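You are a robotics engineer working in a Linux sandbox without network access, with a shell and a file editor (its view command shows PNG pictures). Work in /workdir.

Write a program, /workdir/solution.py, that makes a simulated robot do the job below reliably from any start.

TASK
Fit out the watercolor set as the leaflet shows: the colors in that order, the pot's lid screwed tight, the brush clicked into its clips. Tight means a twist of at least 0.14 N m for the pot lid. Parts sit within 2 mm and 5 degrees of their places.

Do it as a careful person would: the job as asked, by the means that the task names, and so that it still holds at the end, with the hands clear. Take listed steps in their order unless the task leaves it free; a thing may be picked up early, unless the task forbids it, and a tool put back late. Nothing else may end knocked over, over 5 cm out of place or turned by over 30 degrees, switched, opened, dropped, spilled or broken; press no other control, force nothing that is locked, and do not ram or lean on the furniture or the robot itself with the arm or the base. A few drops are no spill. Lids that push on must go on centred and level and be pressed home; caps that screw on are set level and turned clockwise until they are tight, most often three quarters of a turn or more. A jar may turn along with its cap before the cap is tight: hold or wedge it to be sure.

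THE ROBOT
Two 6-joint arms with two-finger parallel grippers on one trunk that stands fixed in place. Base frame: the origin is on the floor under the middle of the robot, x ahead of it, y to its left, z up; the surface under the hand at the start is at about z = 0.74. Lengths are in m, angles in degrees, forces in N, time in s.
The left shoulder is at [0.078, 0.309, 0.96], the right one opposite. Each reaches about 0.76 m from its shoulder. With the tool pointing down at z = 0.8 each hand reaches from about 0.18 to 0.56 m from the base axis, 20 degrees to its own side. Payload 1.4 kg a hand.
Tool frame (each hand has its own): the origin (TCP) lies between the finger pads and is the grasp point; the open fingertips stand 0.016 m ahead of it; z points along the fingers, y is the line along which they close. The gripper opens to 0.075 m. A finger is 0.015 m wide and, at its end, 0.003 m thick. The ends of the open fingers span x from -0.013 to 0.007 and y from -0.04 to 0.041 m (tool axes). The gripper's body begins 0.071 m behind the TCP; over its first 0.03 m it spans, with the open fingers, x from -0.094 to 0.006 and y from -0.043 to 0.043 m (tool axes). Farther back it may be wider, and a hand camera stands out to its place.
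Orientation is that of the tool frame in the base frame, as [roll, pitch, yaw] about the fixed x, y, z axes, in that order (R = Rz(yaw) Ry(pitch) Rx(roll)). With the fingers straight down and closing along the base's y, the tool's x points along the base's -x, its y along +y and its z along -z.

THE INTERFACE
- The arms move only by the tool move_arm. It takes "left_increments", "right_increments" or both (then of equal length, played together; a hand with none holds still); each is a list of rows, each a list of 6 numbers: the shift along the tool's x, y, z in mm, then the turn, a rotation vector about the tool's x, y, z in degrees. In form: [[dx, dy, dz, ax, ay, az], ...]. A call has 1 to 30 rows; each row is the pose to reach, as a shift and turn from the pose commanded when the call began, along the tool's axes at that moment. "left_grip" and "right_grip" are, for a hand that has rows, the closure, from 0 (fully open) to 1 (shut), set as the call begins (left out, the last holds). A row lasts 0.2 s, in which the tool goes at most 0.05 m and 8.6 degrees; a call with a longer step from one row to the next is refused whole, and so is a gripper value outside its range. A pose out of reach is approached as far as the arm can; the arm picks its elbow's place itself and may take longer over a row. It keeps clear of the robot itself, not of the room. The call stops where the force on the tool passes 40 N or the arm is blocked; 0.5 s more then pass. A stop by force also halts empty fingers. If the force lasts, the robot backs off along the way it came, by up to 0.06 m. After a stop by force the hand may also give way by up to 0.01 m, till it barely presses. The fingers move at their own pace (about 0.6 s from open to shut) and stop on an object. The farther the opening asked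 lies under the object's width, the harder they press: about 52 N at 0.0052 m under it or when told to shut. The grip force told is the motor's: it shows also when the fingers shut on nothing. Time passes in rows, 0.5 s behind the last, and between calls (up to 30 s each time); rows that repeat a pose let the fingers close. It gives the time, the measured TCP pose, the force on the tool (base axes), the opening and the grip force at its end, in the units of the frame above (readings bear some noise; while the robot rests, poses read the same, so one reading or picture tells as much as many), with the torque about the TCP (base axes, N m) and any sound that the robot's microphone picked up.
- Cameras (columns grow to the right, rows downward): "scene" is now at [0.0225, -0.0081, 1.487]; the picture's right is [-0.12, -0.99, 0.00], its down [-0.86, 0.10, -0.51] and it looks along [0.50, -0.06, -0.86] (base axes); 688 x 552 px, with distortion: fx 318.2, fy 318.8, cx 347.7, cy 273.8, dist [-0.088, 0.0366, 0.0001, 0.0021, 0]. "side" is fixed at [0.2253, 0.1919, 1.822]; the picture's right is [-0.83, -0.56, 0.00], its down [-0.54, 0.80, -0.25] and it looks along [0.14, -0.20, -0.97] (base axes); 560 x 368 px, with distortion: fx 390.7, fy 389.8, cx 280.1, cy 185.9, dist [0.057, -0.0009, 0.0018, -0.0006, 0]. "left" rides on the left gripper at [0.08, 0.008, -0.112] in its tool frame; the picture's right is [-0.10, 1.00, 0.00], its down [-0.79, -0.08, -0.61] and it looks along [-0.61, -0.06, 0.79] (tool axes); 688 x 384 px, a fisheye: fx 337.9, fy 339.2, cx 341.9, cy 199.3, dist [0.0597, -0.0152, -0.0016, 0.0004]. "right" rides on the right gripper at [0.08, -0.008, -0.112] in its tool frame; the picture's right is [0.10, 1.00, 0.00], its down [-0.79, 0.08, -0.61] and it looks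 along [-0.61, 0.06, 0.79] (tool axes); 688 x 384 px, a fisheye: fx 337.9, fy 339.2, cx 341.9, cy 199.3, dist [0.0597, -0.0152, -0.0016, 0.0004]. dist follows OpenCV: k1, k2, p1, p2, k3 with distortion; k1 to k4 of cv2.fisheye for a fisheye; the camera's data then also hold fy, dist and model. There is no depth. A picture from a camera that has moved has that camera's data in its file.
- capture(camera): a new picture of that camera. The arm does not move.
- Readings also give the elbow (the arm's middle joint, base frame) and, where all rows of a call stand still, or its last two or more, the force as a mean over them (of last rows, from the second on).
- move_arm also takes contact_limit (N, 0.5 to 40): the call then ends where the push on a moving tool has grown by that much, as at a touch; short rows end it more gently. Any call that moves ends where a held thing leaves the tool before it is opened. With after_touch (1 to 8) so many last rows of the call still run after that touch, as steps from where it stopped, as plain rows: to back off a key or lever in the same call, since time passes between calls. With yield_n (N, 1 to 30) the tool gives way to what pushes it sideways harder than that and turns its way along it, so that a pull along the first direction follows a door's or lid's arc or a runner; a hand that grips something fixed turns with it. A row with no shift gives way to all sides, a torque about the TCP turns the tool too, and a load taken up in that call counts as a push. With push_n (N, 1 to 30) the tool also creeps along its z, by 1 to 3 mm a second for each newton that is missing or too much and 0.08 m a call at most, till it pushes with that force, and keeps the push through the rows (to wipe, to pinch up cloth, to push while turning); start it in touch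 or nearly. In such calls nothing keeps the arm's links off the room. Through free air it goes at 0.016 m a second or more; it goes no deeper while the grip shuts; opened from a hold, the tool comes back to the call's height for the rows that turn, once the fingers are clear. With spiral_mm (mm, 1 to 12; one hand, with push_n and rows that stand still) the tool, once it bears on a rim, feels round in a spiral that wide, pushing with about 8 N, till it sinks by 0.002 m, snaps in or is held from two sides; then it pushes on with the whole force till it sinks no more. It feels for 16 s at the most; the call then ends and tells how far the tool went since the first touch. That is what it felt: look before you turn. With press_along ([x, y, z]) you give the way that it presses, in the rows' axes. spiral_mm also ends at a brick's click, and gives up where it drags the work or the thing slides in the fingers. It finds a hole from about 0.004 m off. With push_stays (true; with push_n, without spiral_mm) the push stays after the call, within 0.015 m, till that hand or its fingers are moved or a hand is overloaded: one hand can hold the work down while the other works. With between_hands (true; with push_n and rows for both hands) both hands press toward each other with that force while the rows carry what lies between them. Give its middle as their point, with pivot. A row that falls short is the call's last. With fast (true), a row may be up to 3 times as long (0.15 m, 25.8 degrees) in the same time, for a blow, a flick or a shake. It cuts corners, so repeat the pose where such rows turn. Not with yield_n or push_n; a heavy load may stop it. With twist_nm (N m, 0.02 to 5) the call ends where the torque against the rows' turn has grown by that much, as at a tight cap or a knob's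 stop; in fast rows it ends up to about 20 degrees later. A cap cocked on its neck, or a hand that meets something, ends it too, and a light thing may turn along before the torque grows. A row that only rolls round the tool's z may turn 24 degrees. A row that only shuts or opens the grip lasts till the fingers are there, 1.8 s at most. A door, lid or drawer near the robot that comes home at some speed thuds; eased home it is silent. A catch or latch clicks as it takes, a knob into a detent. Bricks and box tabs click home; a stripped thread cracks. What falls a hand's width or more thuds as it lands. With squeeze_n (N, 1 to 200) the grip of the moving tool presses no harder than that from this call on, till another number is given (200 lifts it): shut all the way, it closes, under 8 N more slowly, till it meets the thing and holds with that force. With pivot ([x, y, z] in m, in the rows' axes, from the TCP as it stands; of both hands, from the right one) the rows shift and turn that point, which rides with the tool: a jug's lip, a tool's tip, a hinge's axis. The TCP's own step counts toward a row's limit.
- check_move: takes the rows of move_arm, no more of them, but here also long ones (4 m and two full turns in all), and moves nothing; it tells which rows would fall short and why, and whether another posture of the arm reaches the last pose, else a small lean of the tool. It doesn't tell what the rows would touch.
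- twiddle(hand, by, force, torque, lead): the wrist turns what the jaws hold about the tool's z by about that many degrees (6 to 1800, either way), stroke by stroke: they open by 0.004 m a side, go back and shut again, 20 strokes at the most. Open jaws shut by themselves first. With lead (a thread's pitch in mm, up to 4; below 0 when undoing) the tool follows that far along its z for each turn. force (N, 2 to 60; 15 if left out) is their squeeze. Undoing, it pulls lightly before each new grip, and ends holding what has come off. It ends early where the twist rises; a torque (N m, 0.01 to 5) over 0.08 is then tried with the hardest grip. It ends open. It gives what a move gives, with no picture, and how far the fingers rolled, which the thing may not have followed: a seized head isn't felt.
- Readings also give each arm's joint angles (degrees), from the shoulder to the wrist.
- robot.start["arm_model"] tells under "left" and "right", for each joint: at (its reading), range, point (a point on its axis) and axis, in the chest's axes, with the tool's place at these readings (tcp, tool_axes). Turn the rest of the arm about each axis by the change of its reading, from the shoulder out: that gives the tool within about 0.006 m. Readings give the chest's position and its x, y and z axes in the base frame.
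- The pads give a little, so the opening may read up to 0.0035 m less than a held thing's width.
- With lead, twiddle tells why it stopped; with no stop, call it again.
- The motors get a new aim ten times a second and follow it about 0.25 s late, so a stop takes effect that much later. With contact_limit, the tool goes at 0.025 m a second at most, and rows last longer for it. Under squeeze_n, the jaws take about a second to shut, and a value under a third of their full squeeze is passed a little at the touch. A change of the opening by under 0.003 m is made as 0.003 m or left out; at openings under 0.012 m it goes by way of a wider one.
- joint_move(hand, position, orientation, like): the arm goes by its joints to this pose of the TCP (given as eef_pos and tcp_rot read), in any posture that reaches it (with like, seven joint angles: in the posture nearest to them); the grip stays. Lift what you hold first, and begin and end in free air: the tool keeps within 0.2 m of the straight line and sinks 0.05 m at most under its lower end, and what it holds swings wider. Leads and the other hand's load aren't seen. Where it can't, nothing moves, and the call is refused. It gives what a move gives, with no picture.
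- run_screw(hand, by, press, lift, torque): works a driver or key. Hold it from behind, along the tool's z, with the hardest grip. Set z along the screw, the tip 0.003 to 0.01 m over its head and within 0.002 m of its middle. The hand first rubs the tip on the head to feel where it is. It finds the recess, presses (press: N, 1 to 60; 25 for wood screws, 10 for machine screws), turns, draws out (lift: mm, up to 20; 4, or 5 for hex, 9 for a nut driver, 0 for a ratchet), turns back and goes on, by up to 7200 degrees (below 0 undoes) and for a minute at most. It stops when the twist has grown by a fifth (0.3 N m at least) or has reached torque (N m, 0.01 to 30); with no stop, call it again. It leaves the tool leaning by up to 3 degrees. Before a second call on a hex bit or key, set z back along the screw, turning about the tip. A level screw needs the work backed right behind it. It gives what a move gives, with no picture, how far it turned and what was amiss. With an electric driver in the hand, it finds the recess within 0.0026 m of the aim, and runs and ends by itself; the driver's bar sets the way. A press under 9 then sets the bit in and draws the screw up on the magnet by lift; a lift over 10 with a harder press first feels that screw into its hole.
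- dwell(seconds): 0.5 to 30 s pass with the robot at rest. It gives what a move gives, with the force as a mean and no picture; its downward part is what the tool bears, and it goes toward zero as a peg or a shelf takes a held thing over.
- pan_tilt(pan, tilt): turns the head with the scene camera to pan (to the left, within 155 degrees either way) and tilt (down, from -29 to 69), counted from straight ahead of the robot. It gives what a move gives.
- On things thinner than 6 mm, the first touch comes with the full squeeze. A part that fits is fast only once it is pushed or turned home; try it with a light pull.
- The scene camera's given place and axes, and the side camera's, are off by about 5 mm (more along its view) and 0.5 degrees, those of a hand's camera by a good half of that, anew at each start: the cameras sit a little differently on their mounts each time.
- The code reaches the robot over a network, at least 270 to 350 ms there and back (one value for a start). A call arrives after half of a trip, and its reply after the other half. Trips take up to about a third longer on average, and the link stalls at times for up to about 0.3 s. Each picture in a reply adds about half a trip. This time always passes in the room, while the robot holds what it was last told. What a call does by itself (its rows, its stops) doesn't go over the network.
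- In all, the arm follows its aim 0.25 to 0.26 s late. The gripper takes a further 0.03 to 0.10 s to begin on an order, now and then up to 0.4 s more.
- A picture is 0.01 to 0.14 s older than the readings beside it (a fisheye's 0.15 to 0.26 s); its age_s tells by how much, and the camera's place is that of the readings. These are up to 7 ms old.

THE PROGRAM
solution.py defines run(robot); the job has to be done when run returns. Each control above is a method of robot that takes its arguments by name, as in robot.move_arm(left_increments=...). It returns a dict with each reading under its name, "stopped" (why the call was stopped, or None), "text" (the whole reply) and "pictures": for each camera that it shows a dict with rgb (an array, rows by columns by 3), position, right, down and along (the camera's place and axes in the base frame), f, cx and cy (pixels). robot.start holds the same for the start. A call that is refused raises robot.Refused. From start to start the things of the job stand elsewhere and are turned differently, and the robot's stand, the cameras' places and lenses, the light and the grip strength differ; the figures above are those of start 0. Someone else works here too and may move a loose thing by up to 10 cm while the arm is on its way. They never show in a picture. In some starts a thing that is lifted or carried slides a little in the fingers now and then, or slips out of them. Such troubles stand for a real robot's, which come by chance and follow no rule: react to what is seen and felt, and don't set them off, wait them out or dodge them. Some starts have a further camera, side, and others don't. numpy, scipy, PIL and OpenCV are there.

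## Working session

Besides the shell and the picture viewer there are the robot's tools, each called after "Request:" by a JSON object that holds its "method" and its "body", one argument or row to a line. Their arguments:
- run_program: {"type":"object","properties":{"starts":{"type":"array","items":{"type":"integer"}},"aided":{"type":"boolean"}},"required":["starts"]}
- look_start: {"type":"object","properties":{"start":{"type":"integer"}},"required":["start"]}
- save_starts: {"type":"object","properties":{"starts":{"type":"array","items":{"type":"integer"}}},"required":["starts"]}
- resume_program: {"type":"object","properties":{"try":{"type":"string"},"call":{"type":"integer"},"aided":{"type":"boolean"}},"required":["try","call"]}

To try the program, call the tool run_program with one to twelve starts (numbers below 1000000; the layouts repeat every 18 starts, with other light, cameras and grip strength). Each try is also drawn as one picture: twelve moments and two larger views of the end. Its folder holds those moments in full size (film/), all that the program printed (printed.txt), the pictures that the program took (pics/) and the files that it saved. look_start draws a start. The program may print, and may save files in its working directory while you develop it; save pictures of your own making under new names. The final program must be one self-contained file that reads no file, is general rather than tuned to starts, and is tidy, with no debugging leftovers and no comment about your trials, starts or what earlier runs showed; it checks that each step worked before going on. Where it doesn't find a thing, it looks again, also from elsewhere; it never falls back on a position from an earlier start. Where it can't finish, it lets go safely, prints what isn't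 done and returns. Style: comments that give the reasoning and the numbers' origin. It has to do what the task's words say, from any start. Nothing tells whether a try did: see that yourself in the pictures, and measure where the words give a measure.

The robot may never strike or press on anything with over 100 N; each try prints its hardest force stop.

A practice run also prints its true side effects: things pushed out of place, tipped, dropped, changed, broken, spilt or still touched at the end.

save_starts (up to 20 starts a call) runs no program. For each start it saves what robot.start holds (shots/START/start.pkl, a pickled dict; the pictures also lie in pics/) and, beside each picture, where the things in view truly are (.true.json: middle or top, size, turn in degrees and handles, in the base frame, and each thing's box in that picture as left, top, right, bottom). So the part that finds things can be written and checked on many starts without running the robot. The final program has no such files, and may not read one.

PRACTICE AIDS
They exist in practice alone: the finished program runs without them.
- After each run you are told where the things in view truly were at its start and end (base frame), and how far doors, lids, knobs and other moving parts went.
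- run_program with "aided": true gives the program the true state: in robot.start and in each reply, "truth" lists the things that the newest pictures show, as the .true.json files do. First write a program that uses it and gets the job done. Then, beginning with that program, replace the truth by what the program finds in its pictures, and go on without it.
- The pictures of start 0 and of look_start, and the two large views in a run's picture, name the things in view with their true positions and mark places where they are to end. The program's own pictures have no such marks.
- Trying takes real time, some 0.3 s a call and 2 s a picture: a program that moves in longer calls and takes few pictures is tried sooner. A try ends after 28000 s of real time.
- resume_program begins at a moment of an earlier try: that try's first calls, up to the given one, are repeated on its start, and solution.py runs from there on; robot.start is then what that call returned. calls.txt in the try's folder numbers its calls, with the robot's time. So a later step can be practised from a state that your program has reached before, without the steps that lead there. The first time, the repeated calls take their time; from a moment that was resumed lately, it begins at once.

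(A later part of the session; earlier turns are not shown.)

```bash
cd /workdir && cat src/p8_bench.py src/p9_hands.py
```

```text
# ----------------------------------------------------------------------------
# The bench: what is known about the scene, and looking at it
# ----------------------------------------------------------------------------

class Bench:
    def __init__(self, robot):
        self.robot = robot
        self.arms = [Arm(robot, name) for name in SIDE]
        self.busy = None            # the arm that is out over the table
        self.load = None            # the Transfer whose part it holds
        self.helper = None          # the other arm, while it is out too
        self.block = None
        self.block_lost = False
        self.fixed = Terrain()
        self.top = None             # the cells of the table's top
        self.parts = []
        self.chance = np.random.default_rng(0)      # so that a second look differs from the first

    def terrain(self, without=None):
        terrain = Terrain(self.fixed.heights).add(self.block, BLOCK.solids)
        for part in self.parts:
            if part is not without and part.T is not None:
                terrain.add(part.T, [CAKE_CORE] if part.seat is not None and part.shape is CAKE else part.shape.solids)
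        return terrain

    def unexplored(self):
        """The terrain where the loose things may be anywhere."""
        return Terrain(np.maximum(self.fixed.heights, TABLE + TALLEST))

    def screens(self, without=None):
        """The solids of the parts, which hide edges from the camera."""
        return [(part.T, solid) for part in self.parts if part.T is not None and part is not without
                and np.linalg.norm(part.centre - self.block[:3, 3]) < 0.15 for solid in part.shape.solids]

    # -- getting about

    @staticmethod
    def rest_pose(arm):
        return hand_pose((0.22, 0.5 * arm.side, 0.97), 50 * arm.side)

    def travel(self, arm, goal, terrain, **options):
        """Brings an arm and its load to a pose, once the other arm is out of its way."""
        if self.busy is not arm:
            self.park()
        self.busy = arm
        load = None if self.load is None else apply(self.load.held, footprint(self.load.part))
        arm.swing(route(arm, goal, terrain, load), **options)

    def reaches(self, arm, viewpoint, terrain):
        """Goes to one of several viewpoints, if there is a way to it."""
        try:
            self.travel(arm, viewpoint, terrain, opening=0.075)
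        except Trouble:
            if arm.astray:
                raise
            return False
        return True

    def park(self):
        arm = self.busy
        if arm is not None:
            self.travel(arm, self.rest_pose(arm), self.unexplored() if self.top is None else self.terrain())
            arm.restart(arm.q)
            self.busy = None

    @staticmethod
    def airy(arm, poses, terrain, opening=0.075, margin=15 * MM):
        """Those of the poses that the arm can take with room to spare, and their joint angles."""
        poses = poses[arm.kin.room(arm.joints_for(poses)) > margin / (3 * MM)]
        points = np.vstack(hand_points(opening, arm.side))
        poses = poses[(terrain.clearance(poses, points, 1.6 * margin) > margin) & (clear_of_robot(poses, points) > 0.02)]
        return poses, arm.joints_for(poses)

    # -- looking

    def viewpoints(self, arm, target, terrain, distances=(0.21, 0.25, 0.29, 0.33)):
        """Poses from which the target shows clear of the fingers, and their joint angles."""
        yaw, pitch, distance = grid(np.arange(-180, 180, 15), (-15, 0, 10, 20, 30, 40), distances).T
        poses = hand_pose((0, 0, 0), yaw, pitch)
        cameras = poses @ arm.lens
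        sight = cameras[:, :3, :3] @ unit(np.array([0, -0.25, 1]))
        poses[:, :3, 3] = target - distance[:, None] * sight - cameras[:, :3, 3]
        return self.airy(arm, poses, terrain)

    def beside(self, arm, hand, part, opening, terrain):
        """A pose near the hand's and turned like it, from which the part shows at about 28 degrees to
        how it does from there. The two views tell its depth, and the arm's errors are alike in both."""
        steps = np.arange(-0.1, 0.101, 0.02)
        poses, _ = self.airy(arm, shifts(grid(steps, steps, (0.005, 0.025, 0.05))) @ hand, terrain, opening, 9 * MM)
        if not len(poses):
            return raised(hand, 0.01)
        view, corners = arm.view(opening), apply(part.T, part.corners)
        worth = np.array([view.worth(corners, T @ arm.lens).mean() for T in poses])
        # A long part's edges tell its depth only if the second view lies to its side.
        length = part.T[:3, np.ptp(part.corners, axis=0).argmax()] * (part.radius > 0.05)
        sights = (np.r_[hand[None], poses] @ arm.lens)[:, :3, 3] - part.centre
        sights -= np.outer(sights @ length, length)
        parallax = angle_between(sights[1:], sights[0])
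        return poses[np.argmax(worth * np.minimum(parallax, 28) - 30 * np.linalg.norm((poses - hand)[:, :3, 3], axis=1))]

    def survey(self, arm, spots, count, earlier=()):
        """Pictures that together best show what the earlier ones leave unseen of the spots."""
        terrain, view = self.unexplored(), arm.view(0.075)
        x, y, z, yaw, pitch = grid(np.arange(0.22, 0.7, 0.045), np.arange(-0.15, 0.5, 0.05) * arm.side, (0.86, 0.92),
                                   np.arange(-150, 151, 30), (-20, 0, 20, 35)).T
        poses = shifts(np.c_[x, y, z]) @ hand_pose((0, 0, 0), yaw, pitch)
        poses, q = self.airy(arm, poses[self.chance.random(len(poses)) < 0.5], terrain)
        worth = np.array([view.worth(spots, T @ arm.lens) for T in poses])
        seen, chosen, pictures = sum(picture.worth(spots) for picture in earlier), [], []
        for _ in range(count):
            chosen.append(np.exp(-seen - worth).sum(1).argmin())
            seen = seen + worth[chosen[-1]]
            worth[np.linalg.norm(poses[:, :3, 3] - poses[chosen[-1], :3, 3], axis=1) < 0.05] = 0
        while chosen:
            nearest = min(chosen, key=lambda i: np.abs(q[i] - arm.q).max())
            chosen.remove(nearest)
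            if self.reaches(arm, poses[nearest], terrain):
                pictures.append(arm.look())
                show("survey", pictures[-1])
        return pictures

    def table_spots(self):
        spots = grid(np.arange(0.17, 0.76, 0.03), np.arange(-0.51, 0.52, 0.03), [TABLE])
        off = self.fixed if self.top is None else Terrain(np.where(self.top, TABLE, 1))
        return spots[off.under(spots, 0) < TABLE + 0.01]

    def survey_side(self, arm, earlier):
        spots = self.table_spots()
        return self.survey(arm, spots[spots[:, 1] * arm.side > -0.04], 7, earlier)

    def sight(self, picture, screens):
        """The block's pose as a hand's picture shows it. The arms' errors come to some 3 mm and a degree,
        so a block that shows three times as far off has been moved."""
        fits = []
        shape = BLOCK.bearing([(part.seat, part.shape) for part in self.parts
                               if part.T is not None and part.seat is not None and part.shape in (RACK, CAKE)])
        for radii in ((10, 7, 5, 3, 2, 2), (4, 3, 2, 2), None):
            fits.append(block_in_view(picture, self.block, 4, screens, shape) if radii is None else
                        Fit(shape, self.block, [picture], loosely(self.block, 4, 0.6), radii, screens, STEADY))
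            # Where the load hides most of the block, a shadow may pass for an edge; so nearness counts too.
            fits[-1].merit = fits[-1].support - (np.linalg.norm((fits[-1].T - self.block)[:3, 3]) / 0.02) ** 2
            if fits[-1].merit > 0.7:
                break
        fit = max(fits, key=lambda f: f.merit)
        off = to_twist(inv(self.block) @ fit.T) / sigmas(1, 1)
        note("sight %.2f/%d" % (fit.support, fit.seen), off)
        if fit.support < 0.45 or np.linalg.norm(off[:3]) > 10 or np.linalg.norm(off[3:]) > 3.5:
            show("noblock", picture, (BLOCK, fit.T, screens))
            self.block_lost = True
            raise Trouble("the block doesn't show where it was")
        return fit.T

    # -- finding

    def find_block(self):
        """Looks for the block with the head's camera. Returns the picture that shows it."""
        self.park()
        for pan, tilt in ((0, 58), (-15, 50), (15, 50), (0, 66)):
            self.robot.pan_tilt(pan=pan, tilt=tilt)
            scene = Picture(self.robot.capture(camera="scene")["pictures"]["scene"])
            fit = block_in_scene(scene)
            if fit is not None:
                break
        else:
            raise Trouble("the block is nowhere to be seen")
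        T = shift(fit.T[0, 3], fit.T[1, 3], TABLE) @ rz(heading(fit.T[:3, 0]))
        note("block %.2f" % fit.support, T[:3, 3] / MM, heading(T[:3, 0]))
        show("scene", scene, (BLOCK, T))
        # The arms are calibrated against the first estimate, so that stands unless the block was moved.
        if self.block is None or np.abs(apply(T - self.block, BLOCK.solids[0].corners)).max() > 3.5 * MM:
            self.block = T
            for part in self.parts:
                if part.seat is not None:
                    part.T = T @ part.seat
        self.block_lost = False
        return scene

    def calibrate(self, arm):
        """Looks at the block from postures as unlike as can be, to learn where the hand truly is.
        Returns the pictures, or none if they don't agree."""
        terrain = self.unexplored()
        tried, sightings, pictures, arm.errors = [], [], [], Arm.USUAL
        for _ in range(8):
            poses, q = self.viewpoints(arm, self.block[:3, 3], terrain)
            if tried:
                i = np.linalg.norm((q[:, None] - tried) * (2, 2, 2, 2, 2, 1), axis=-1).min(1).argmax()
            else:
                i = np.abs(q - np.median(q, 0)).sum(1).argmin()
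            tried.append(q[i])
            if not self.reaches(arm, poses[i], terrain):
                continue
            first, picture = arm.picture is None, arm.look()
            if first:
                arm.lens = lens_from_fingers(arm.lens, [(picture, arm.opening)])
            fit = block_in_view(picture, self.block, 4 if sightings else 8)
            if fit.support > 0.55 and fit.seen > 100:
                seen = inv(picture.T) @ fit.T
                sightings.append((arm.q, arm.way, self.block @ inv(seen), adjoint(seen) @ fit.spread @ adjoint(seen).T))
                left_over = arm.calibrate(sightings)
                picture.T = sightings[-1][2]
                pictures.append(picture)
        note("calibrated", arm.name, len(sightings), left_over if sightings else "")
        return pictures if len(sightings) >= 5 and np.sort(left_over)[-2] < 2.5 else []

    def explore(self):
        """Calibrates each arm and looks over its side of the table. Then finds the boards and the parts."""
        for arm in self.arms:
            arm.restart(arm.joints_for(self.rest_pose(arm)))
        self.fixed = furnishings(self.find_block())
        pictures = []
        for arm in self.arms:
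            for _ in range(4):
                block, own = self.block, self.calibrate(arm)
                own += self.survey_side(arm, pictures + own) if own else []
                self.find_block()
                if own and self.block is block:
                    break
            else:
                raise Trouble("the %s hand's camera doesn't show the block" % arm.name)
            arm.green[:] = table_green(own)
            pictures += own
        self.map_table(pictures)
        keep("pictures", pictures, self)
        locate(self.parts, pictures, self.terrain(), self.top)
        for part in self.parts:
            if part.shape is BRUSH and part.T is not None and part.centre[2] > self.fixed.under(part.centre, 0) + 9 * MM:
                self.fixed.add(part.flat(part.T), RESTS)

    def map_table(self, pictures):
        """Notes the table's free top, the boards on it and the shirts' edges, which the head's picture missed."""
        plan = plan_view(pictures, TABLE + 8 * MM)
        _, patches = cv2.connectedComponents(opened((plan[..., 0] > 0.2) & (plan[..., 1] > 0.65), 6 * MM))
        shirts = np.isin(patches, patches[self.fixed.heights > TABLE + 0.01]) & (patches > 0)
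        self.fixed = Terrain(np.maximum(self.fixed.heights, Terrain(TABLE + np.float32(0.03) * shirts).grown_by(4 * MM)))
        self.top = table_top(plan) & (self.fixed.grown_by(12 * MM) < TABLE + 0.01)
        off_block = Terrain().add(self.block, BLOCK.solids).grown_by(8 * MM) < TABLE + MM
        for T, solids in boards_in(plan, self.top & off_block):
            self.fixed.add(T, solids)

    def find(self, part):
        """Looks for a lost part: round where it was last, then all over the table."""
        if part.last_seen is not None:
            spots = self.table_spots()
            spots = spots[np.linalg.norm((spots - part.last_seen)[:, :2], axis=1) < 0.13]
            arm = min(self.arms, key=lambda arm: np.linalg.norm(part.last_seen - arm.kin.foot) - 0.1 * (arm is self.busy))
            locate(self.parts, self.survey(arm, spots, 4), self.terrain(), self.top)
        if part.T is None:
            pictures = []
            for arm in sorted(self.arms, key=lambda arm: arm is not self.busy):
                pictures += self.survey_side(arm, pictures)
            for other in self.parts:
                other.T = None if other.seat is None else other.T
            locate(self.parts, pictures, self.terrain(), self.top)
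        if part.T is None:
            part.last_seen = None
            raise Trouble("the %s is nowhere to be seen" % part.name)
# ----------------------------------------------------------------------------
# Handling the parts
# ----------------------------------------------------------------------------

STANDOFF = 0.085    # from this far back the second hand comes to a part that the first holds


class Hands(Bench):
    def inspect(self, part, arm, hand, opening, leeway=1):
        """Brings the hand to a pose over the part, and returns the part's pose as it shows from there and
        from beside. If it isn't about where it was thought to be, the caller's plan is void."""
        terrain, pictures = self.terrain(), []
        for view in (self.beside(arm, hand, part, opening, terrain), hand):
            self.travel(arm, view, terrain, opening=opening)
            pictures.append(arm.look())
        ground, screens = self.terrain(part), self.screens(part) + [(self.block, BLOCK.solids[0])]

        def fit_near(T):
            return part.levelled(part.refine(T[None], pictures, screens=screens), pictures, ground, screens=screens)

        fit = fit_near(part.T)
        if fit.merit < 0.55:
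            found = part.search(part.centre, pictures, ground, screens=screens)
            fit = max(fit, part.levelled(found, pictures, ground, screens=screens), key=lambda f: f.merit)
        fit = max([fit] + [fit_near(fit.T @ flip) for flip in part.flips], key=lambda f: f.support)
        T = part.squared(part.spun_like(fit.T, part.T))
        moved = to_twist(shift(-part.middle) @ inv(part.T) @ T @ shift(part.middle))
        note("inspect", part.name, "merit %.2f %.2f" % (fit.merit, fit.last_support), moved / sigmas(1, 1),
             "foot %.1f" % (apply(T, part.corners)[:, 2].min() / MM))
        show("aside", pictures[0], (part.shape, fit.T, screens))
        show("over", pictures[1], (part.shape, fit.T, screens))
        if fit.merit < 0.36 or fit.last_support < 0.38 or part.mistaken(fit.T, pictures):
            part.missed_at.append(part.centre)
            part.T = part.seat = None
            raise Trouble("the %s isn't where it was" % part.name)
        part.lies(T, ground)
        if np.linalg.norm(moved[:3]) > leeway * 10 * MM or np.linalg.norm(moved[3:]) > leeway * rad(12):
            raise Trouble("the %s lies otherwise than was thought" % part.name)
        return T

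    def in_hand(self, move):
        """Looks how the part sits in the fingers. Returns the picture and whether the part shows in it."""
        part, arm = move.part, move.arm
        picture = arm.look()
        fit = part.between_pads(arm.hand, move.held, picture)
        note("in hand %.2f %.2f" % (fit.merit, fit.support), to_twist(inv(arm.hand) @ fit.T @ inv(move.held)) / sigmas(1, 1))
        show("held", picture, (part.shape, fit.T))
        shown = fit.support > 0.33 and abs(arm.opening - move.grasp.width + MM) < 3.5 * MM
        if shown:
            move.held = part.spun_like(inv(arm.hand) @ fit.T, move.held)
        return picture, shown

    def take(self, move):
        """Picks a part up, and grips it anew if the fingers have come too deep or not deep enough."""
        part, arm, grasp = move.part, move.arm, move.grasp
        spin, way = inv(part.T) @ move.start, approach(move.start @ grasp.hand)
        over = shift(way * (grasp.bite + 0.022)) @ move.start @ grasp.hand
        hand = self.inspect(part, arm, over, grasp.wide) @ spin @ grasp.hand
        for _ in range(3):
            arm.settle(hand, way, min(2.5 * MM, (grasp.wide - grasp.width) / 3), 1.5 * MM)
            arm.grip(0.0, squeeze_n=part.squeeze)
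            note("closed %.1f of %.0f" % (arm.opening / MM, grasp.width / MM), to_twist(inv(hand) @ arm.hand) / sigmas(1, 1))
            if abs(arm.opening - grasp.width + MM) > 3.5 * MM:
                break
            # The pads square the part up and centre it; only its place between them is as the hand came to it.
            move.held = from_twist(to_twist(inv(arm.hand) @ hand) * (1, 0, 1, 0, 1, 0)) @ inv(grasp.hand)
            if not self.in_hand(move)[1]:
                break
            hand = arm.hand @ move.held @ grasp.hand
            miss = apply(arm.hand, (0, 0, 0.012)) - apply(hand, (0, 0, 0.012))
            note("bite off %.1f" % (-miss @ way / MM), miss / MM)
            if -max(2.5 * MM, grasp.bite / 4) < miss @ way < max(3.5 * MM, grasp.bite / 4) and np.linalg.norm(miss) < 7 * MM:
                self.load, part.T = move, None
                return arm.lift(0.015, way)
            arm.grip(grasp.wide)
        arm.grip(grasp.wide)
        arm.lift(grasp.bite + 0.022, way)
        raise Trouble("the fingers don't get hold of the %s" % part.name)

    def carry(self, move, T, straight=False):
        """Brings the held part to a pose. Returns a picture from there."""
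        if straight:
            move.arm.glide(T @ inv(move.held))
        else:
            self.travel(move.arm, T @ inv(move.held), self.terrain())
        picture, shown = self.in_hand(move)
        if not shown:
            raise Trouble("the %s doesn't sit in the fingers" % move.part.name)
        return picture

    def block_under(self, move, picture):
        """The block's pose in a picture with the held part before it."""
        T = move.arm.hand @ move.held
        return self.sight(picture, self.screens() + [(T, solid) for solid in move.part.shape.solids])

    def let_go(self, move):
        arm = move.arm
        move.part.lies(arm.hand @ move.held, self.terrain())
        arm.grip(move.grasp.loose)
        self.load = None
        arm.lift(move.grasp.bite + 0.022, approach(arm.hand))

    def lay(self, move):
        """Sets the held part down on the table, 4 mm deeper than that is thought to be."""
        arm = move.arm
        self.travel(arm, raised(move.end, 0.02) @ inv(move.held), self.terrain())
        self.in_hand(move)
        arm.glide(raised(move.end, -4 * MM) @ inv(move.held), step=3 * MM)
        self.let_go(move)

    def put_aside(self, move):
        """Sets the held part down on a free spot nearby: flat if the arm can, else tilted as it is held."""
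        part, arm, terrain, grasp = move.part, move.arm, self.terrain(), copy(move.grasp)
        grasp.hand = inv(move.held)
        for ways in (part.resting, spun(pose((arm.hand @ move.held)[:3, :3])[None], 30)):
            places = free_places(part, ways, terrain, self.top, 400)
            costs = efforts([arm], part, [grasp], places, terrain, True)[0, 0]
            costs += 5 * np.linalg.norm((places - arm.hand)[:, None, :3, 3], axis=-1)
            costs += 5 * (np.abs(places[:, None, 2, 2] - part.resting[0, 2, 2]) > 0.5)
            costs += part.setbacks * self.chance.random((len(places), 1))
            if np.isfinite(costs).any():
                i, k = np.unravel_index(costs.argmin(), costs.shape)
                move.end = places[i] @ part.symmetries[k]
                return self.lay(move)
        raise Trouble("there is no room for the %s" % part.name)

    def drag(self, part):
        """Draws a part that no grasp reaches nearer, with the shut fingertips pressed on its top."""
        terrain = self.terrain(part)
        ways = [(pulling(arm, self.arms, part, terrain, self.top), arm) for arm in self.arms]
        ways = [(*way, arm) for way, arm in ways if way is not None]
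        if not ways:
            part.T = None
            raise Trouble("the %s is out of reach" % part.name)
        _, hand, pull, arm = min(ways, key=lambda way: way[0])
        planned = part.centre
        T = self.inspect(part, arm, raised(hand, 0.025), 0.0)
        hand = shift(apply(T, part.middle) - planned) @ hand
        note("drag", arm.name, pull / MM, np.degrees(arm.joints_for(hand)))
        arm.settle(raised(hand, 4 * MM), UP, 3 * MM, 3 * MM)
        arm.press([shift(share * pull) @ hand for share in (0, 0.02, 0.04)], 4)
        arm.press([shift(share * pull) @ hand for share in np.linspace(0.05, 1, 8)], 4)
        note("pulled", (arm.hand - hand)[:3, 3] / MM, arm.reply[arm.name + "_force"])
        part.lies(shift(pull - PULL_SLACK * unit(pull)) @ T, terrain)
        arm.lift(0.03)
        self.inspect(part, arm, arm.hand, 0.0, leeway=np.inf)

    def withdraw(self, arm):
        """Takes the arm that has lent a hand back to its rest."""
        arm.grip(0.075)
        arm.lift(STANDOFF, -arm.hand[:3, 2])
        arm.swing(route(arm, self.rest_pose(arm), self.unexplored()))
        arm.restart(arm.q)
        self.helper = None

    def recover(self):
        """Makes ready for a new attempt: the hands empty and clear, their aims and the block's place known."""
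        arm, move = self.busy, self.load
        if self.helper is not None:
            self.withdraw(self.helper)
        if move is not None and arm.opening < move.grasp.width - 5 * MM:
            move.part.last_seen, self.load = arm.hand[:3, 3], None
        if arm is not None and arm.astray:
            if self.load is None and arm.opening > 5 * MM:
                arm.send([arm.aim], arm.opening + 8 * MM)
            arm.lift(0.035)
            arm.restart(arm.q)
        if self.block_lost:
            self.find_block()
        if self.load is not None:
            self.put_aside(move)
```

```bash
cd /workdir && cat src/pA_fit.py src/pB_job.py
```

```text
# ----------------------------------------------------------------------------
# Fitting the parts in
# ----------------------------------------------------------------------------

def slanted(part, side, tilt, across, height):
    """A part's pose in its seat's frame with the corner on one side lowest, moved toward that side and
    lifted (mm). At full tilt (1) its far edges are 5 mm higher, which is the depth of the hollows."""
    half = part.corners[part.corners[:, 2] < MM, :2].max(0)
    side = unit(np.array(side)) if part.round else np.array(side)
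    x, y = side * 2.5 * MM / half * tilt
    return shift(np.r_[side * across, height] * MM) @ about(np.r_[side * half, 0], from_twist(np.array([0, 0, 0, -y, x, 0])))


SLANTS = [(side, tilt) for tilt in (1, 0.7, 0.45, 0.2) for side in ((1, 1), (1, -1), (-1, 1), (-1, -1))]


def entry(part):
    """How far short of its seat a part comes down, and how far it is driven on beyond it (mm).
    Along a rack the next cake is only 6 mm off. The lid goes over the pot's neck and not into a hollow,
    so it comes the other way round, and more gently, for the pot is light."""
    if part.shape is LID:
        return np.array([4.5, 4.5]), -3.2
    return np.array([-3 if part.shape is CAKE else -4.5, -4.5]), 8


def perches(part):
    """How a part may sit, in its seat's frame, if it isn't home: an edge on the rim, all on it, or upside down."""
    if part.shape is BRUSH:
        return [shift(6 * MM, 0, 0)]
    return ([slanted(part, side, 1, -2.5, 0) for side in ((1, 0), (-1, 0), (0, 1), (0, -1))]
            + [slanted(part, side, 0, 2.5, 4.6) for side, _ in SLANTS[:4]] + list(part.flips))


class Fitter(Hands):
    def slant_costs(self, arm, part, hand, opening, S, terrain):
        """What each of the SLANTS into the seat S costs, for a hand that holds the part at `hand`.
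        The terrain is too coarse for fingers between cakes, so their gap to those is reckoned here."""
        back, on = entry(part)
        keys = ((back, 6), (back, 0), (on / 8, 0))
        hands = S @ np.array([[slanted(part, side, tilt, *key) for key in keys] for side, tilt in SLANTS]) @ hand
        costs = effort(arm, hands.reshape(-1, 4, 4), opening, terrain, 8 * MM).reshape(hands.shape[:2]).max(1)
        tips, gap = apply(hands, hand_points(opening, arm.side)[0]), np.full(len(SLANTS), 2.5 * MM)
        for T, solid in self.screens(part):
            if solid is CAKE.solids[0]:
                gap = np.minimum(gap, solid.distance(apply(inv(T), tips)).min((1, 2)))
        return np.minimum(costs, 99) + [12 * (1 - tilt) for _, tilt in SLANTS] + 1.5 * (2.5 - gap / MM)

    def fitting_costs(self, part, goal, terrain):
        """The cost of the best slant for each arm, grasp and symmetry. Round parts have room all round."""
        costs = efforts(self.arms, part, part.grasps, goal[None], terrain, True)[:, :, 0]
        for a, g, k in [] if part.round else np.argwhere(np.isfinite(costs)):
            hand = part.symmetries[k] @ part.grasps[g].hand
            costs[a, g, k] = self.slant_costs(self.arms[a], part, hand, part.grasps[g].width, goal, terrain).min()
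        return costs

    def insert(self, move, seat):
        """Sets the held part into a hollow. That leaves under 1 mm a side and has no lead-in, and the arm
        can't be aimed so well. So the part comes down corner first, slides toward the hollow's corner
        till the walls stop it, and is levelled there: that catches about 4 mm either way."""
        part, arm, bias = move.part, move.arm, np.zeros(3)
        back, on = entry(part)
        spin = part.spun_like(np.eye(4), inv(self.block @ seat) @ move.end)
        costs = self.slant_costs(arm, part, spin @ inv(move.held), move.grasp.width, self.block @ seat, self.terrain())
        note("costs", costs[:8])
        for attempt in range(4):
            side, tilt = SLANTS[costs.argmin()]
            note("insert", side, tilt)
            picture = self.carry(move, self.block @ seat @ slanted(part, side, tilt, back - on / 4, 21) @ spin, attempt > 0)
            S = self.block_under(move, picture) @ seat
            show("hover", picture, (BLOCK, S @ inv(seat), self.screens()))
            keys = ((tilt, back - on / 4, 13), (tilt, back, 6), (tilt, back, -2.5), (tilt, 0.4 * on, -3), (tilt, on, -3),
                    (0, 0.75 * on, -3), (0, 0.25 * on, -3))
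            arm.glide(*[S @ shift(bias) @ slanted(part, side, *key) @ spin @ inv(move.held) for key in keys], step=2.5 * MM)
            note("level", to_twist(inv(S @ spin) @ arm.hand @ move.held) / sigmas(1, 1), arm.reply[arm.name + "_force"])
            picture, _ = self.in_hand(move)
            T = inv(self.block_under(move, picture) @ seat) @ arm.hand @ move.held
            off = apply(T, part.middle) - part.middle
            note("set", off / MM, "tilt %.0f" % angle_between(T[:3, 2], UP))
            truth(self, part, seat)
            # On the rim it is 4.6 mm too high, or more. A height that stays doubtful is left to the closer look.
            if off[2] < (3.3 + 0.4 * attempt) * MM and angle_between(T[:3, 2], UP) < 9:
                return self.let_go(move)
            arm.lift(0.02)
            # The arm would miss in the same way again, so the next try leans and aims against the miss.
            miss = np.clip(off[:2], -5 * MM, 5 * MM)
            bias[:2] -= 0.4 * miss
            costs += [2 * (other == side) + np.sign(on) * miss @ other / (4 * MM) for other, _ in SLANTS]
        raise Trouble("the %s doesn't go in" % part.name)

    def clip(self, move, seat):
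        """Lays the brush in its clips and presses it till it snaps in. Nothing there sets it lengthwise, and it
        snaps only within 2 mm of its place, so it is pressed where the picture shows it within about 1 mm.
        Where it doesn't snap even so, the picture is off, and it is tried a little to either side."""
        part, arm = move.part, move.arm
        spin = part.spun_like(np.eye(4), inv(self.block @ seat) @ move.end)
        S = self.block_under(move, self.carry(move, self.block @ raised(seat, 0.025) @ spin)) @ seat
        arm.snapped = False
        for along in np.array([0, 2.5, -2.5, 5, -5, 1, -1]) * MM:
            for attempt in range(6):
                hand = S @ shift(0, 0, along) @ spin @ inv(move.held)
                arm.settle(raised(hand, 8 * MM), UP, MM, 2 * MM)
                arm.glide(raised(hand, -2.5 * MM), step=2 * MM)
                picture, _ = self.in_hand(move)
                S = self.block_under(move, picture) @ seat
                fit = part.fit(arm.hand @ move.held, [picture], loosely(S @ spin, (1.5, 1.5, 10), (1.5, 1.5, 30)), wobble=STEADY)
                off = apply(inv(S) @ fit.T, part.middle) - part.middle - (0, 0, along)
                note("in clips %.2f" % fit.merit, along / MM, off / MM, (arm.hand - hand)[:3, 3] / MM, arm.snapped)
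                show("clips", picture, (BRUSH, fit.T), (BLOCK, S @ inv(seat), self.screens()))
                truth(self, part, seat)
                if arm.snapped or np.linalg.norm(off[:2]) < 2.5 * MM and abs(off[2]) < (0.8 + 0.15 * attempt) * MM:
                    self.press_home(arm)
                    break
                arm.lift(0.012)
            truth(self, part, seat)
            if arm.snapped:
                self.clicked = True
                return self.let_go(move)
            arm.lift(0.012)
        raise Trouble("the brush doesn't click into its clips")

    @staticmethod
    def press_home(arm):
        """Bears down harder and harder, and once more after the snap. From 25 N on the handle slides in the fingers."""
        hand = arm.hand
        for force in (10, 15, 20, 24):
            snapped = arm.snapped
            reply = arm.press([hand], force)
            note("press", force, reply[arm.name + "_force"], reply.get("heard"), (arm.hand - hand)[:3, 3] / MM)
            if snapped and force > 10:
                break
        arm.press([hand], 0)

    def judge(self, part, seat, pictures, benefit=0.03):
        """Notes where a part on the block is, and tells whether that is its seat. A free fit can bend to
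        stray edges, so the seat is held against the likely wrong poses, each with the same play.
        The seat has the benefit of the doubt by so much support."""
        S = self.block @ seat
        options = dict(screens=self.screens(part) + [(self.block, BLOCK.solids[0])], wobble=sigmas(0.4, 0.08))
        seated, *others = [part.held_to(S @ T, pictures, **options) for T in (np.eye(4), *perches(part))]
        wrong = max(others, key=lambda fit: fit.support)
        free = part.refine(np.array([wrong.T, seated.T, part.T]), pictures, **options)
        note("JUDGE", part.name, "seated %.2f/%.2f wrong %d %.2f free %.2f/%.2f" % (seated.merit, seated.support, others.index(wrong), wrong.support, free.merit, free.support),
             to_twist(inv(S) @ part.spun_like(free.T, S)) / sigmas(1, 1), to_twist(inv(S) @ seated.T) / sigmas(1, 1))
        for k, picture in enumerate(pictures):
            show("judge%d" % k, picture, (part.shape, free.T, options["screens"]), (part.shape, S, options["screens"]))
        truth(self, part, seat)
        if (seated.merit + benefit > 0.43 and seated.support + benefit > max(wrong.support, free.support - 0.12, 0.48)
                and not part.mistaken(seated.T, pictures)):
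            part.T, part.seat, part.last_seen = seated.T, inv(self.block) @ seated.T, S[:3, 3]
        elif free.merit > 0.42:
            part.lies(part.spun_like(free.T, S), self.terrain(part))
        else:
            part.T = part.seat = None
        return part.seat is not None

    def set_by_block(self, picture):
        """The picture, with its camera's place taken from the block in it."""
        picture.T = self.block @ inv(self.sight(picture, self.screens())) @ picture.T
        return picture

    def two_views(self, arm, spot):
        """Close pictures of a spot on the block, slanting and from sides far apart, so that heights show."""
        terrain = self.terrain()
        poses, q = self.viewpoints(arm, spot, terrain, (0.16, 0.185, 0.21, 0.25))
        if not len(poses):
            raise Trouble("the %s hand can't look at the block" % arm.name)
        sights = (poses @ arm.lens)[:, :3, 3] - spot
        costs = ((angle_between(sights, UP) - 40) / 15) ** 2 + np.linalg.norm(sights, axis=1) / 0.04 + np.abs(q - arm.q).max(1)
        pairs = costs[:, None] + costs + (np.maximum(65 - angle_between(sights[:, None], sights), 0) / 12) ** 2
        pictures = []
        for i in sorted(np.unravel_index(pairs.argmin(), pairs.shape), key=lambda i: np.abs(q[i] - arm.q).max()):
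            self.travel(arm, poses[i], terrain, opening=0.075)
            pictures.append(self.set_by_block(arm.look()))
        return pictures

    def check(self, part, seat, arm):
        """Looks whether the part that the arm has just left sits in its seat, and its neighbours still in theirs."""
        spot = apply(self.block @ seat, part.middle)
        pictures = self.two_views(arm, spot)
        seated = self.judge(part, seat, pictures)
        for other in self.parts:
            if other is not part and other.seat is not None and other.shape is not RACK and np.linalg.norm(other.centre - spot) < 0.03:
                self.judge(other, other.seat, pictures, 0.15)
        return seated

    # -- the lid

    def run_down(self, lid, force):
        """Turns the lid clockwise, stroke by stroke, by the 525 degrees of its thread and some to spare.
        It is pressed down meanwhile, for from 8 N on the pot stays put while the thread runs free."""
        terrain = self.terrain(lid)
        costs = efforts(self.arms, lid, TURNING_GRASPS, lid.T[None], terrain, False)[:, :, 0]
        sweeps = (150, 120, 100, 80, 60, 40, 30)
        costs = np.array([np.max([np.roll(costs, -k, 2) for k in range(sweep // 10 + 1)], 0) + 300 / sweep for sweep in sweeps])
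        if np.isinf(costs.min()):
            raise Trouble("no hand can turn the lid")
        s, a, g, k = np.unravel_index(costs.argmin(), costs.shape)
        sweep, arm, grasp, seat = sweeps[s], self.arms[a], TURNING_GRASPS[g], lid.seat
        arc = rz(10 * k + np.arange(sweep, -1, -5)) @ grasp.hand
        note("run down", arm.name, sweep, "lean %.0f" % angle_between(grasp.hand[:3, 2], -UP), costs.min())
        self.travel(arm, raised(lid.T @ arc[0], 0.034), self.terrain(), opening=grasp.wide)
        S = self.sight(arm.look(), self.screens()) @ seat
        for turned in range(0, 580, sweep):
            sunk = min(turned / 360 * PITCH, seat[2, 3] / MM - BLOCK_FLOOR - LID_DOWN)
            poses = raised(S, -sunk * MM) @ arc
            if turned:
                arm.swing(arm.joints_for(raised(poses[::-1], 0.018)))
            arm.settle(poses[0], UP, 3 * MM, 2.5 * MM)
            arm.grip(0.0, squeeze_n=40)
            holding = abs(arm.opening - grasp.width + MM) < 3.5 * MM
            if holding:
                arm.press(poses[:1], force)
                reply = arm.press(poses, force)
                note("stroke", turned, arm.opening, reply[arm.name + "_force"], reply[arm.name + "_ft_torque"], to_twist(inv(poses[-1]) @ arm.hand) / sigmas(1, 1), reply.get("heard"))
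                arm.press(poses[-1:], 0)
            arm.grip(grasp.wide)
            arm.lift(0.018)
            if not holding:
                raise Trouble("the fingers don't get hold of the lid")
        pictures = self.two_views(arm, lid.centre)
        for height in (LID_DOWN, LID_SET):
            lid.T = self.block @ raised(seat, (BLOCK_FLOOR + height) * MM - seat[2, 3])
            if self.judge(lid, inv(self.block) @ lid.T, pictures, 0.08):
                break

    def meeting(self, move, other):
        """A pose of the held pot, well over the table, in which the other hand can come to its foot along
        its axis and which leaves both arms the most room. Random poses are bred toward that."""
        low, high = np.array([(0.34, -0.15, 0.98, -180, 60, -180), (0.44, 0.15, 1.14, 180, 130, 180)])
        tries = self.chance.uniform(low, high, (60000, 6))
        for spread in (0.1, 0.05, 0.02, 0):
            poses = shifts(tries[:, :3]) @ rz(tries[:, 3]) @ ry(tries[:, 4]) @ rz(tries[:, 5])
            room = move.arm.kin.room(move.arm.joints_for(poses @ inv(move.held)))
            for back in (0, STANDOFF):
                room = np.minimum(room, other.kin.room(other.joints_for(poses @ shift(0, 0, -back)) * (1, 1, 1, 1, 1, 0)))
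            best = np.argsort(-room)[:50]
            tries = np.repeat(tries[best], 200, 0)
            tries = np.clip(tries + self.chance.normal(size=tries.shape) * spread * (high - low), low, high)
        note("meeting", poses[best[0], :3, 3] / MM, poses[best[0], :3, 2], room[best[0]])
        if room[best[0]] < 5:
            raise Trouble("the hands can't meet")
        return poses[best[0]]

    def tighten(self, move):
        """The pot turns in its recess long before the lid is tight. So one hand holds the lid in mid-air,
        and the other takes the pot by its foot, along its axis, and turns it with the wrist's roll alone."""
        arm = next(arm for arm in self.arms if arm is not move.arm)
        self.carry(move, self.meeting(move, arm))
        # On the pot's axis with a bite of 22 mm, rolled to the beginning of a stroke.
        hand = move.arm.hand @ move.held @ shift(0, 0, 6 * MM)
        hand = hand @ turn(2, -rad(80) - arm.joints_for(hand)[5] * arm.kin.sign[5])
        path = route(arm, hand @ shift(0, 0, -STANDOFF), self.unexplored())
        try:
            self.helper = arm
            arm.swing(path, opening=0.075)
            for _ in range(5):
                arm.glide(hand)
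                idle = np.mean([self.roll(arm) for _ in range(5)][1:])
                arm.grip(0.0, squeeze_n=200)
                note("foot closed", arm.opening, move.arm.opening, "idle %.2f" % idle)
                if abs(arm.opening - 0.037) > 4 * MM:
                    raise Trouble("the fingers don't get hold of the pot")
                twists = [0]
                for _ in range(36):
                    twists.append(self.roll(arm) - idle)
                    if np.mean(twists[-2:]) > self.TWIST:
                        self.tight = True
                        return
                arm.grip(0.07)
        finally:
            self.withdraw(arm)
        raise Trouble("the lid doesn't get tight")

    TWIST = 0.25        # N m over the wrist's own friction: 0.14 are asked, and a reading is good to 0.04

    @staticmethod
    def roll(arm):
        """Rolls the wrist clockwise by a small step. Returns the twist that this takes."""
        aim = arm.aim + rad([0, 0, 0, 0, 0, 4]) * arm.kin.sign
        reply = arm.send([aim, aim])
        torque = -np.array(reply[arm.name + "_ft_torque"]) @ arm.hand[:3, 2]
        note("twist %.1f lag %.2f torque %.3f" % (np.degrees(arm.q[5]), np.degrees(arm.aim - arm.q)[5], torque), reply.get("heard"), reply[arm.name + "_force"], arm.opening)
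        return torque
# ----------------------------------------------------------------------------
# The job
# ----------------------------------------------------------------------------

class Job(Fitter):
    PATIENCE = 7000     # seconds after which nothing more is tried; the job takes about 1500

    def __init__(self, robot):
        super().__init__(robot)
        self.racks = [make_rack(), make_rack()]
        self.rows = [[make_cake(*colour) for colour in row.items()] for row in (WARM, COOL)]
        self.pot, self.lid, self.jar, self.dish, self.brush = make_pot(), make_lid(), make_jar(), make_dish(), make_brush()
        self.parts = [*self.racks, *self.rows[0], *self.rows[1], self.pot, self.lid, self.dish, self.brush]
        for cake in self.rows[0] + self.rows[1]:
            cake.rivals = [other for other in self.rows[0] + self.rows[1] if other is not cake]
        self.tight = self.clicked = False

    def plan(self, part, goal):
        """The next transfer toward the goal: straight there if that is easy, else by way of a free spot."""
        terrain, stops, move = self.terrain(part), NO_POSES, None
        if np.isinf(efforts(self.arms, part, part.grasps, part.T[None], terrain, False).min()):
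            return None
        fitting = self.fitting_costs(part, goal, terrain)
        for ways, count, easy in ((part.resting, 0, 5), (part.lying[0][0], 60, np.inf), (part.resting, 150, np.inf)):
            stops = np.concatenate([stops, free_places(part, ways, terrain, self.top, count)]) if count else stops
            move = first_transfer(self.arms, part, part.grasps, stops, goal, terrain, fitting)
            if move is not None and move.cost < easy:
                break
        return move

    def attempt(self, step, done, count, part):
        """Repeats a step on a part till it is done, making ready anew after any trouble."""
        for _ in range(count):
            if done() or max(arm.clock for arm in self.arms) > self.PATIENCE:
                break
            try:
                self.recover()
                step()
            except Trouble as trouble:
                part.setbacks += 1
                note("TROUBLE", trouble)
        return done()

    def advance(self, part, goal):
        """Brings a part a step nearer to a goal. On the last step it is left in the hand, and the
        transfer is returned."""
        if part.T is None:
            self.find(part)
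        move = self.plan(part, goal)
        if move is None:
            return self.drag(part)
        note("PLAN", part.name, move.arm.name, "w %.0f lean %.0f %.0f cost %.1f" % (move.grasp.width / MM, angle_between((move.start @ move.grasp.hand)[:3, 2], -UP),
             angle_between((move.end @ move.grasp.hand)[:3, 2], -UP), move.cost), "last" if move.last else move.end[:3, 3] / MM)
        self.take(move)
        return move if move.last else self.lay(move)

    def intruder(self, part, goal):
        """A loose part that lies where another is to go."""
        for other in self.parts:
            if other is not part and other.T is not None and other.seat is None:
                if Terrain().add(other.T, other.shape.solids).under(apply(goal, footprint(part)), 0).max() > goal[2, 3]:
                    return other

    def install(self, part, seat, base=None):
        """Gets a part into its seat (block's frame), as long as the part that bears the seat is in its own."""
        def step():
            other = self.intruder(part, self.block @ seat)
            if other is not None:
                move = self.advance(other, free_places(other, other.resting, self.terrain(), self.top, 1)[0])
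                return move and self.lay(move)
            move = self.advance(part, self.block @ seat)
            if move is not None:
                (self.clip if part is self.brush else self.insert)(move, seat)
                if not self.check(part, seat, move.arm):
                    raise Trouble("the %s doesn't sit right" % part.name)

        mark(self, part.name)
        self.attempt(step, lambda: part.seat is not None or base is not None and base.seat is None, 16, part)
        return part.seat is not None and (base is None or base.seat is not None)

    def screw_on(self, seat):
        """Puts the pot in its seat, the lid on the pot, and runs the lid down its thread."""
        pot, lid = self.pot, self.lid

        def down():
            return lid.seat is not None and lid.seat[2, 3] < (BLOCK_FLOOR + LID_DOWN + 2) * MM

        for force in (12, 16, 20):
            if not (self.install(pot, seat) and self.install(lid, raised(pot.seat, LID_SET * MM), pot)):
                continue
            mark(self, "run_down")
            self.attempt(lambda: self.run_down(lid, force), lambda: lid.seat is None or down(), 2, lid)
            if down():
                self.parts = [self.jar if part is pot else part for part in self.parts if part is not lid]
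                self.jar.T, self.jar.seat = pot.T, pot.seat
                return

    def close_pot(self, seat):
        """Leaves the pot in its seat with its lid screwed tight."""
        jar = self.jar

        def step():
            if self.install(jar, seat):
                mark(self, "tighten")
                move = first_transfer(self.arms, jar, JAR_LEANING_GRASPS, NO_POSES, jar.T, self.terrain(jar))
                if move is None:
                    raise Trouble("no hand can lift the pot by its lid")
                self.take(move)
                try:
                    self.tighten(move)
                except Trouble as trouble:
                    if move.arm.astray or self.helper is not None:
                        raise
                    note("TROUBLE", trouble)
                self.insert(move, seat)
                self.check(jar, seat, move.arm)

        if jar not in self.parts:
            self.screw_on(seat)
        if jar in self.parts:
            self.attempt(step, lambda: self.tight, 4, jar)
            self.install(jar, seat)

    def fit_out(self):
        """The leaflet's steps: racks, warm cakes, cool cakes, pot, lid, dish, brush. What is done is passed over."""
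        def hollow(centre):
            return shift(np.r_[centre, BLOCK_FLOOR] * MM)

        # Either rack fits either pocket.
        for rack, centre in zip(self.racks, POCKETS):
            self.install(rack, hollow(centre))
        for rack, row in zip(self.racks, self.rows):
            # The second pass is for a cake that its neighbour has unseated.
            for cake, x in 2 * list(zip(row, CELLS)):
                if rack.seat is not None:
                    self.install(cake, rack.seat @ shift(x * MM, 0, RACK_FLOOR * MM))
        self.close_pot(hollow(POT_RECESS))
        self.install(self.dish, hollow(DISH_RECESS))
        if not self.clicked:
            self.brush.seat = None
        self.install(self.brush, shift(np.array(BRUSH_PLACE) * MM) @ ry(-90))

    def review(self):
        """Looks the whole set over once more. A cake that sits right shows that its rack does."""
        self.recover()
        mark(self, "review")
        seated = [part for part in self.parts if part.seat is not None and part not in self.racks]
        spots = np.array([self.block[:3, 3]] + [part.centre for part in seated])
        arm = min(self.arms, key=lambda arm: np.linalg.norm(self.block[:3, 3] - arm.kin.foot))
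        pictures = [self.set_by_block(picture) for picture in self.survey(arm, spots, 4)]
        for part in seated:
            self.judge(part, part.seat, sorted(pictures, key=lambda picture: picture.worth(part.centre[None])[0])[-3:], 0.15)

    def undone(self):
        """What is left of the job."""
        left = ["the %s isn't in its place" % part.name for part in self.parts if part.seat is None]
        return left + ["the lid isn't tight"] * (not self.tight) + ["the brush hasn't clicked in"] * (not self.clicked)

    def finish(self):
        """Sets down whatever is held, and takes the hands away."""
        for _ in range(4):
            try:
                self.recover()
                return self.park()
            except Trouble:
                continue


def run(robot):
    job = Job(robot)
    try:
        job.explore()
        for _ in range(3):
            job.fit_out()
            try:
                job.review()
            except Trouble as trouble:
                note("TROUBLE", trouble)
                continue
            if not job.undone():
                break
    except Trouble as trouble:
        print("Stopped:", trouble)
    finally:
        job.finish()
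    print("Not done: " + "; ".join(job.undone()) if job.undone() else "The set is fitted out.")
```

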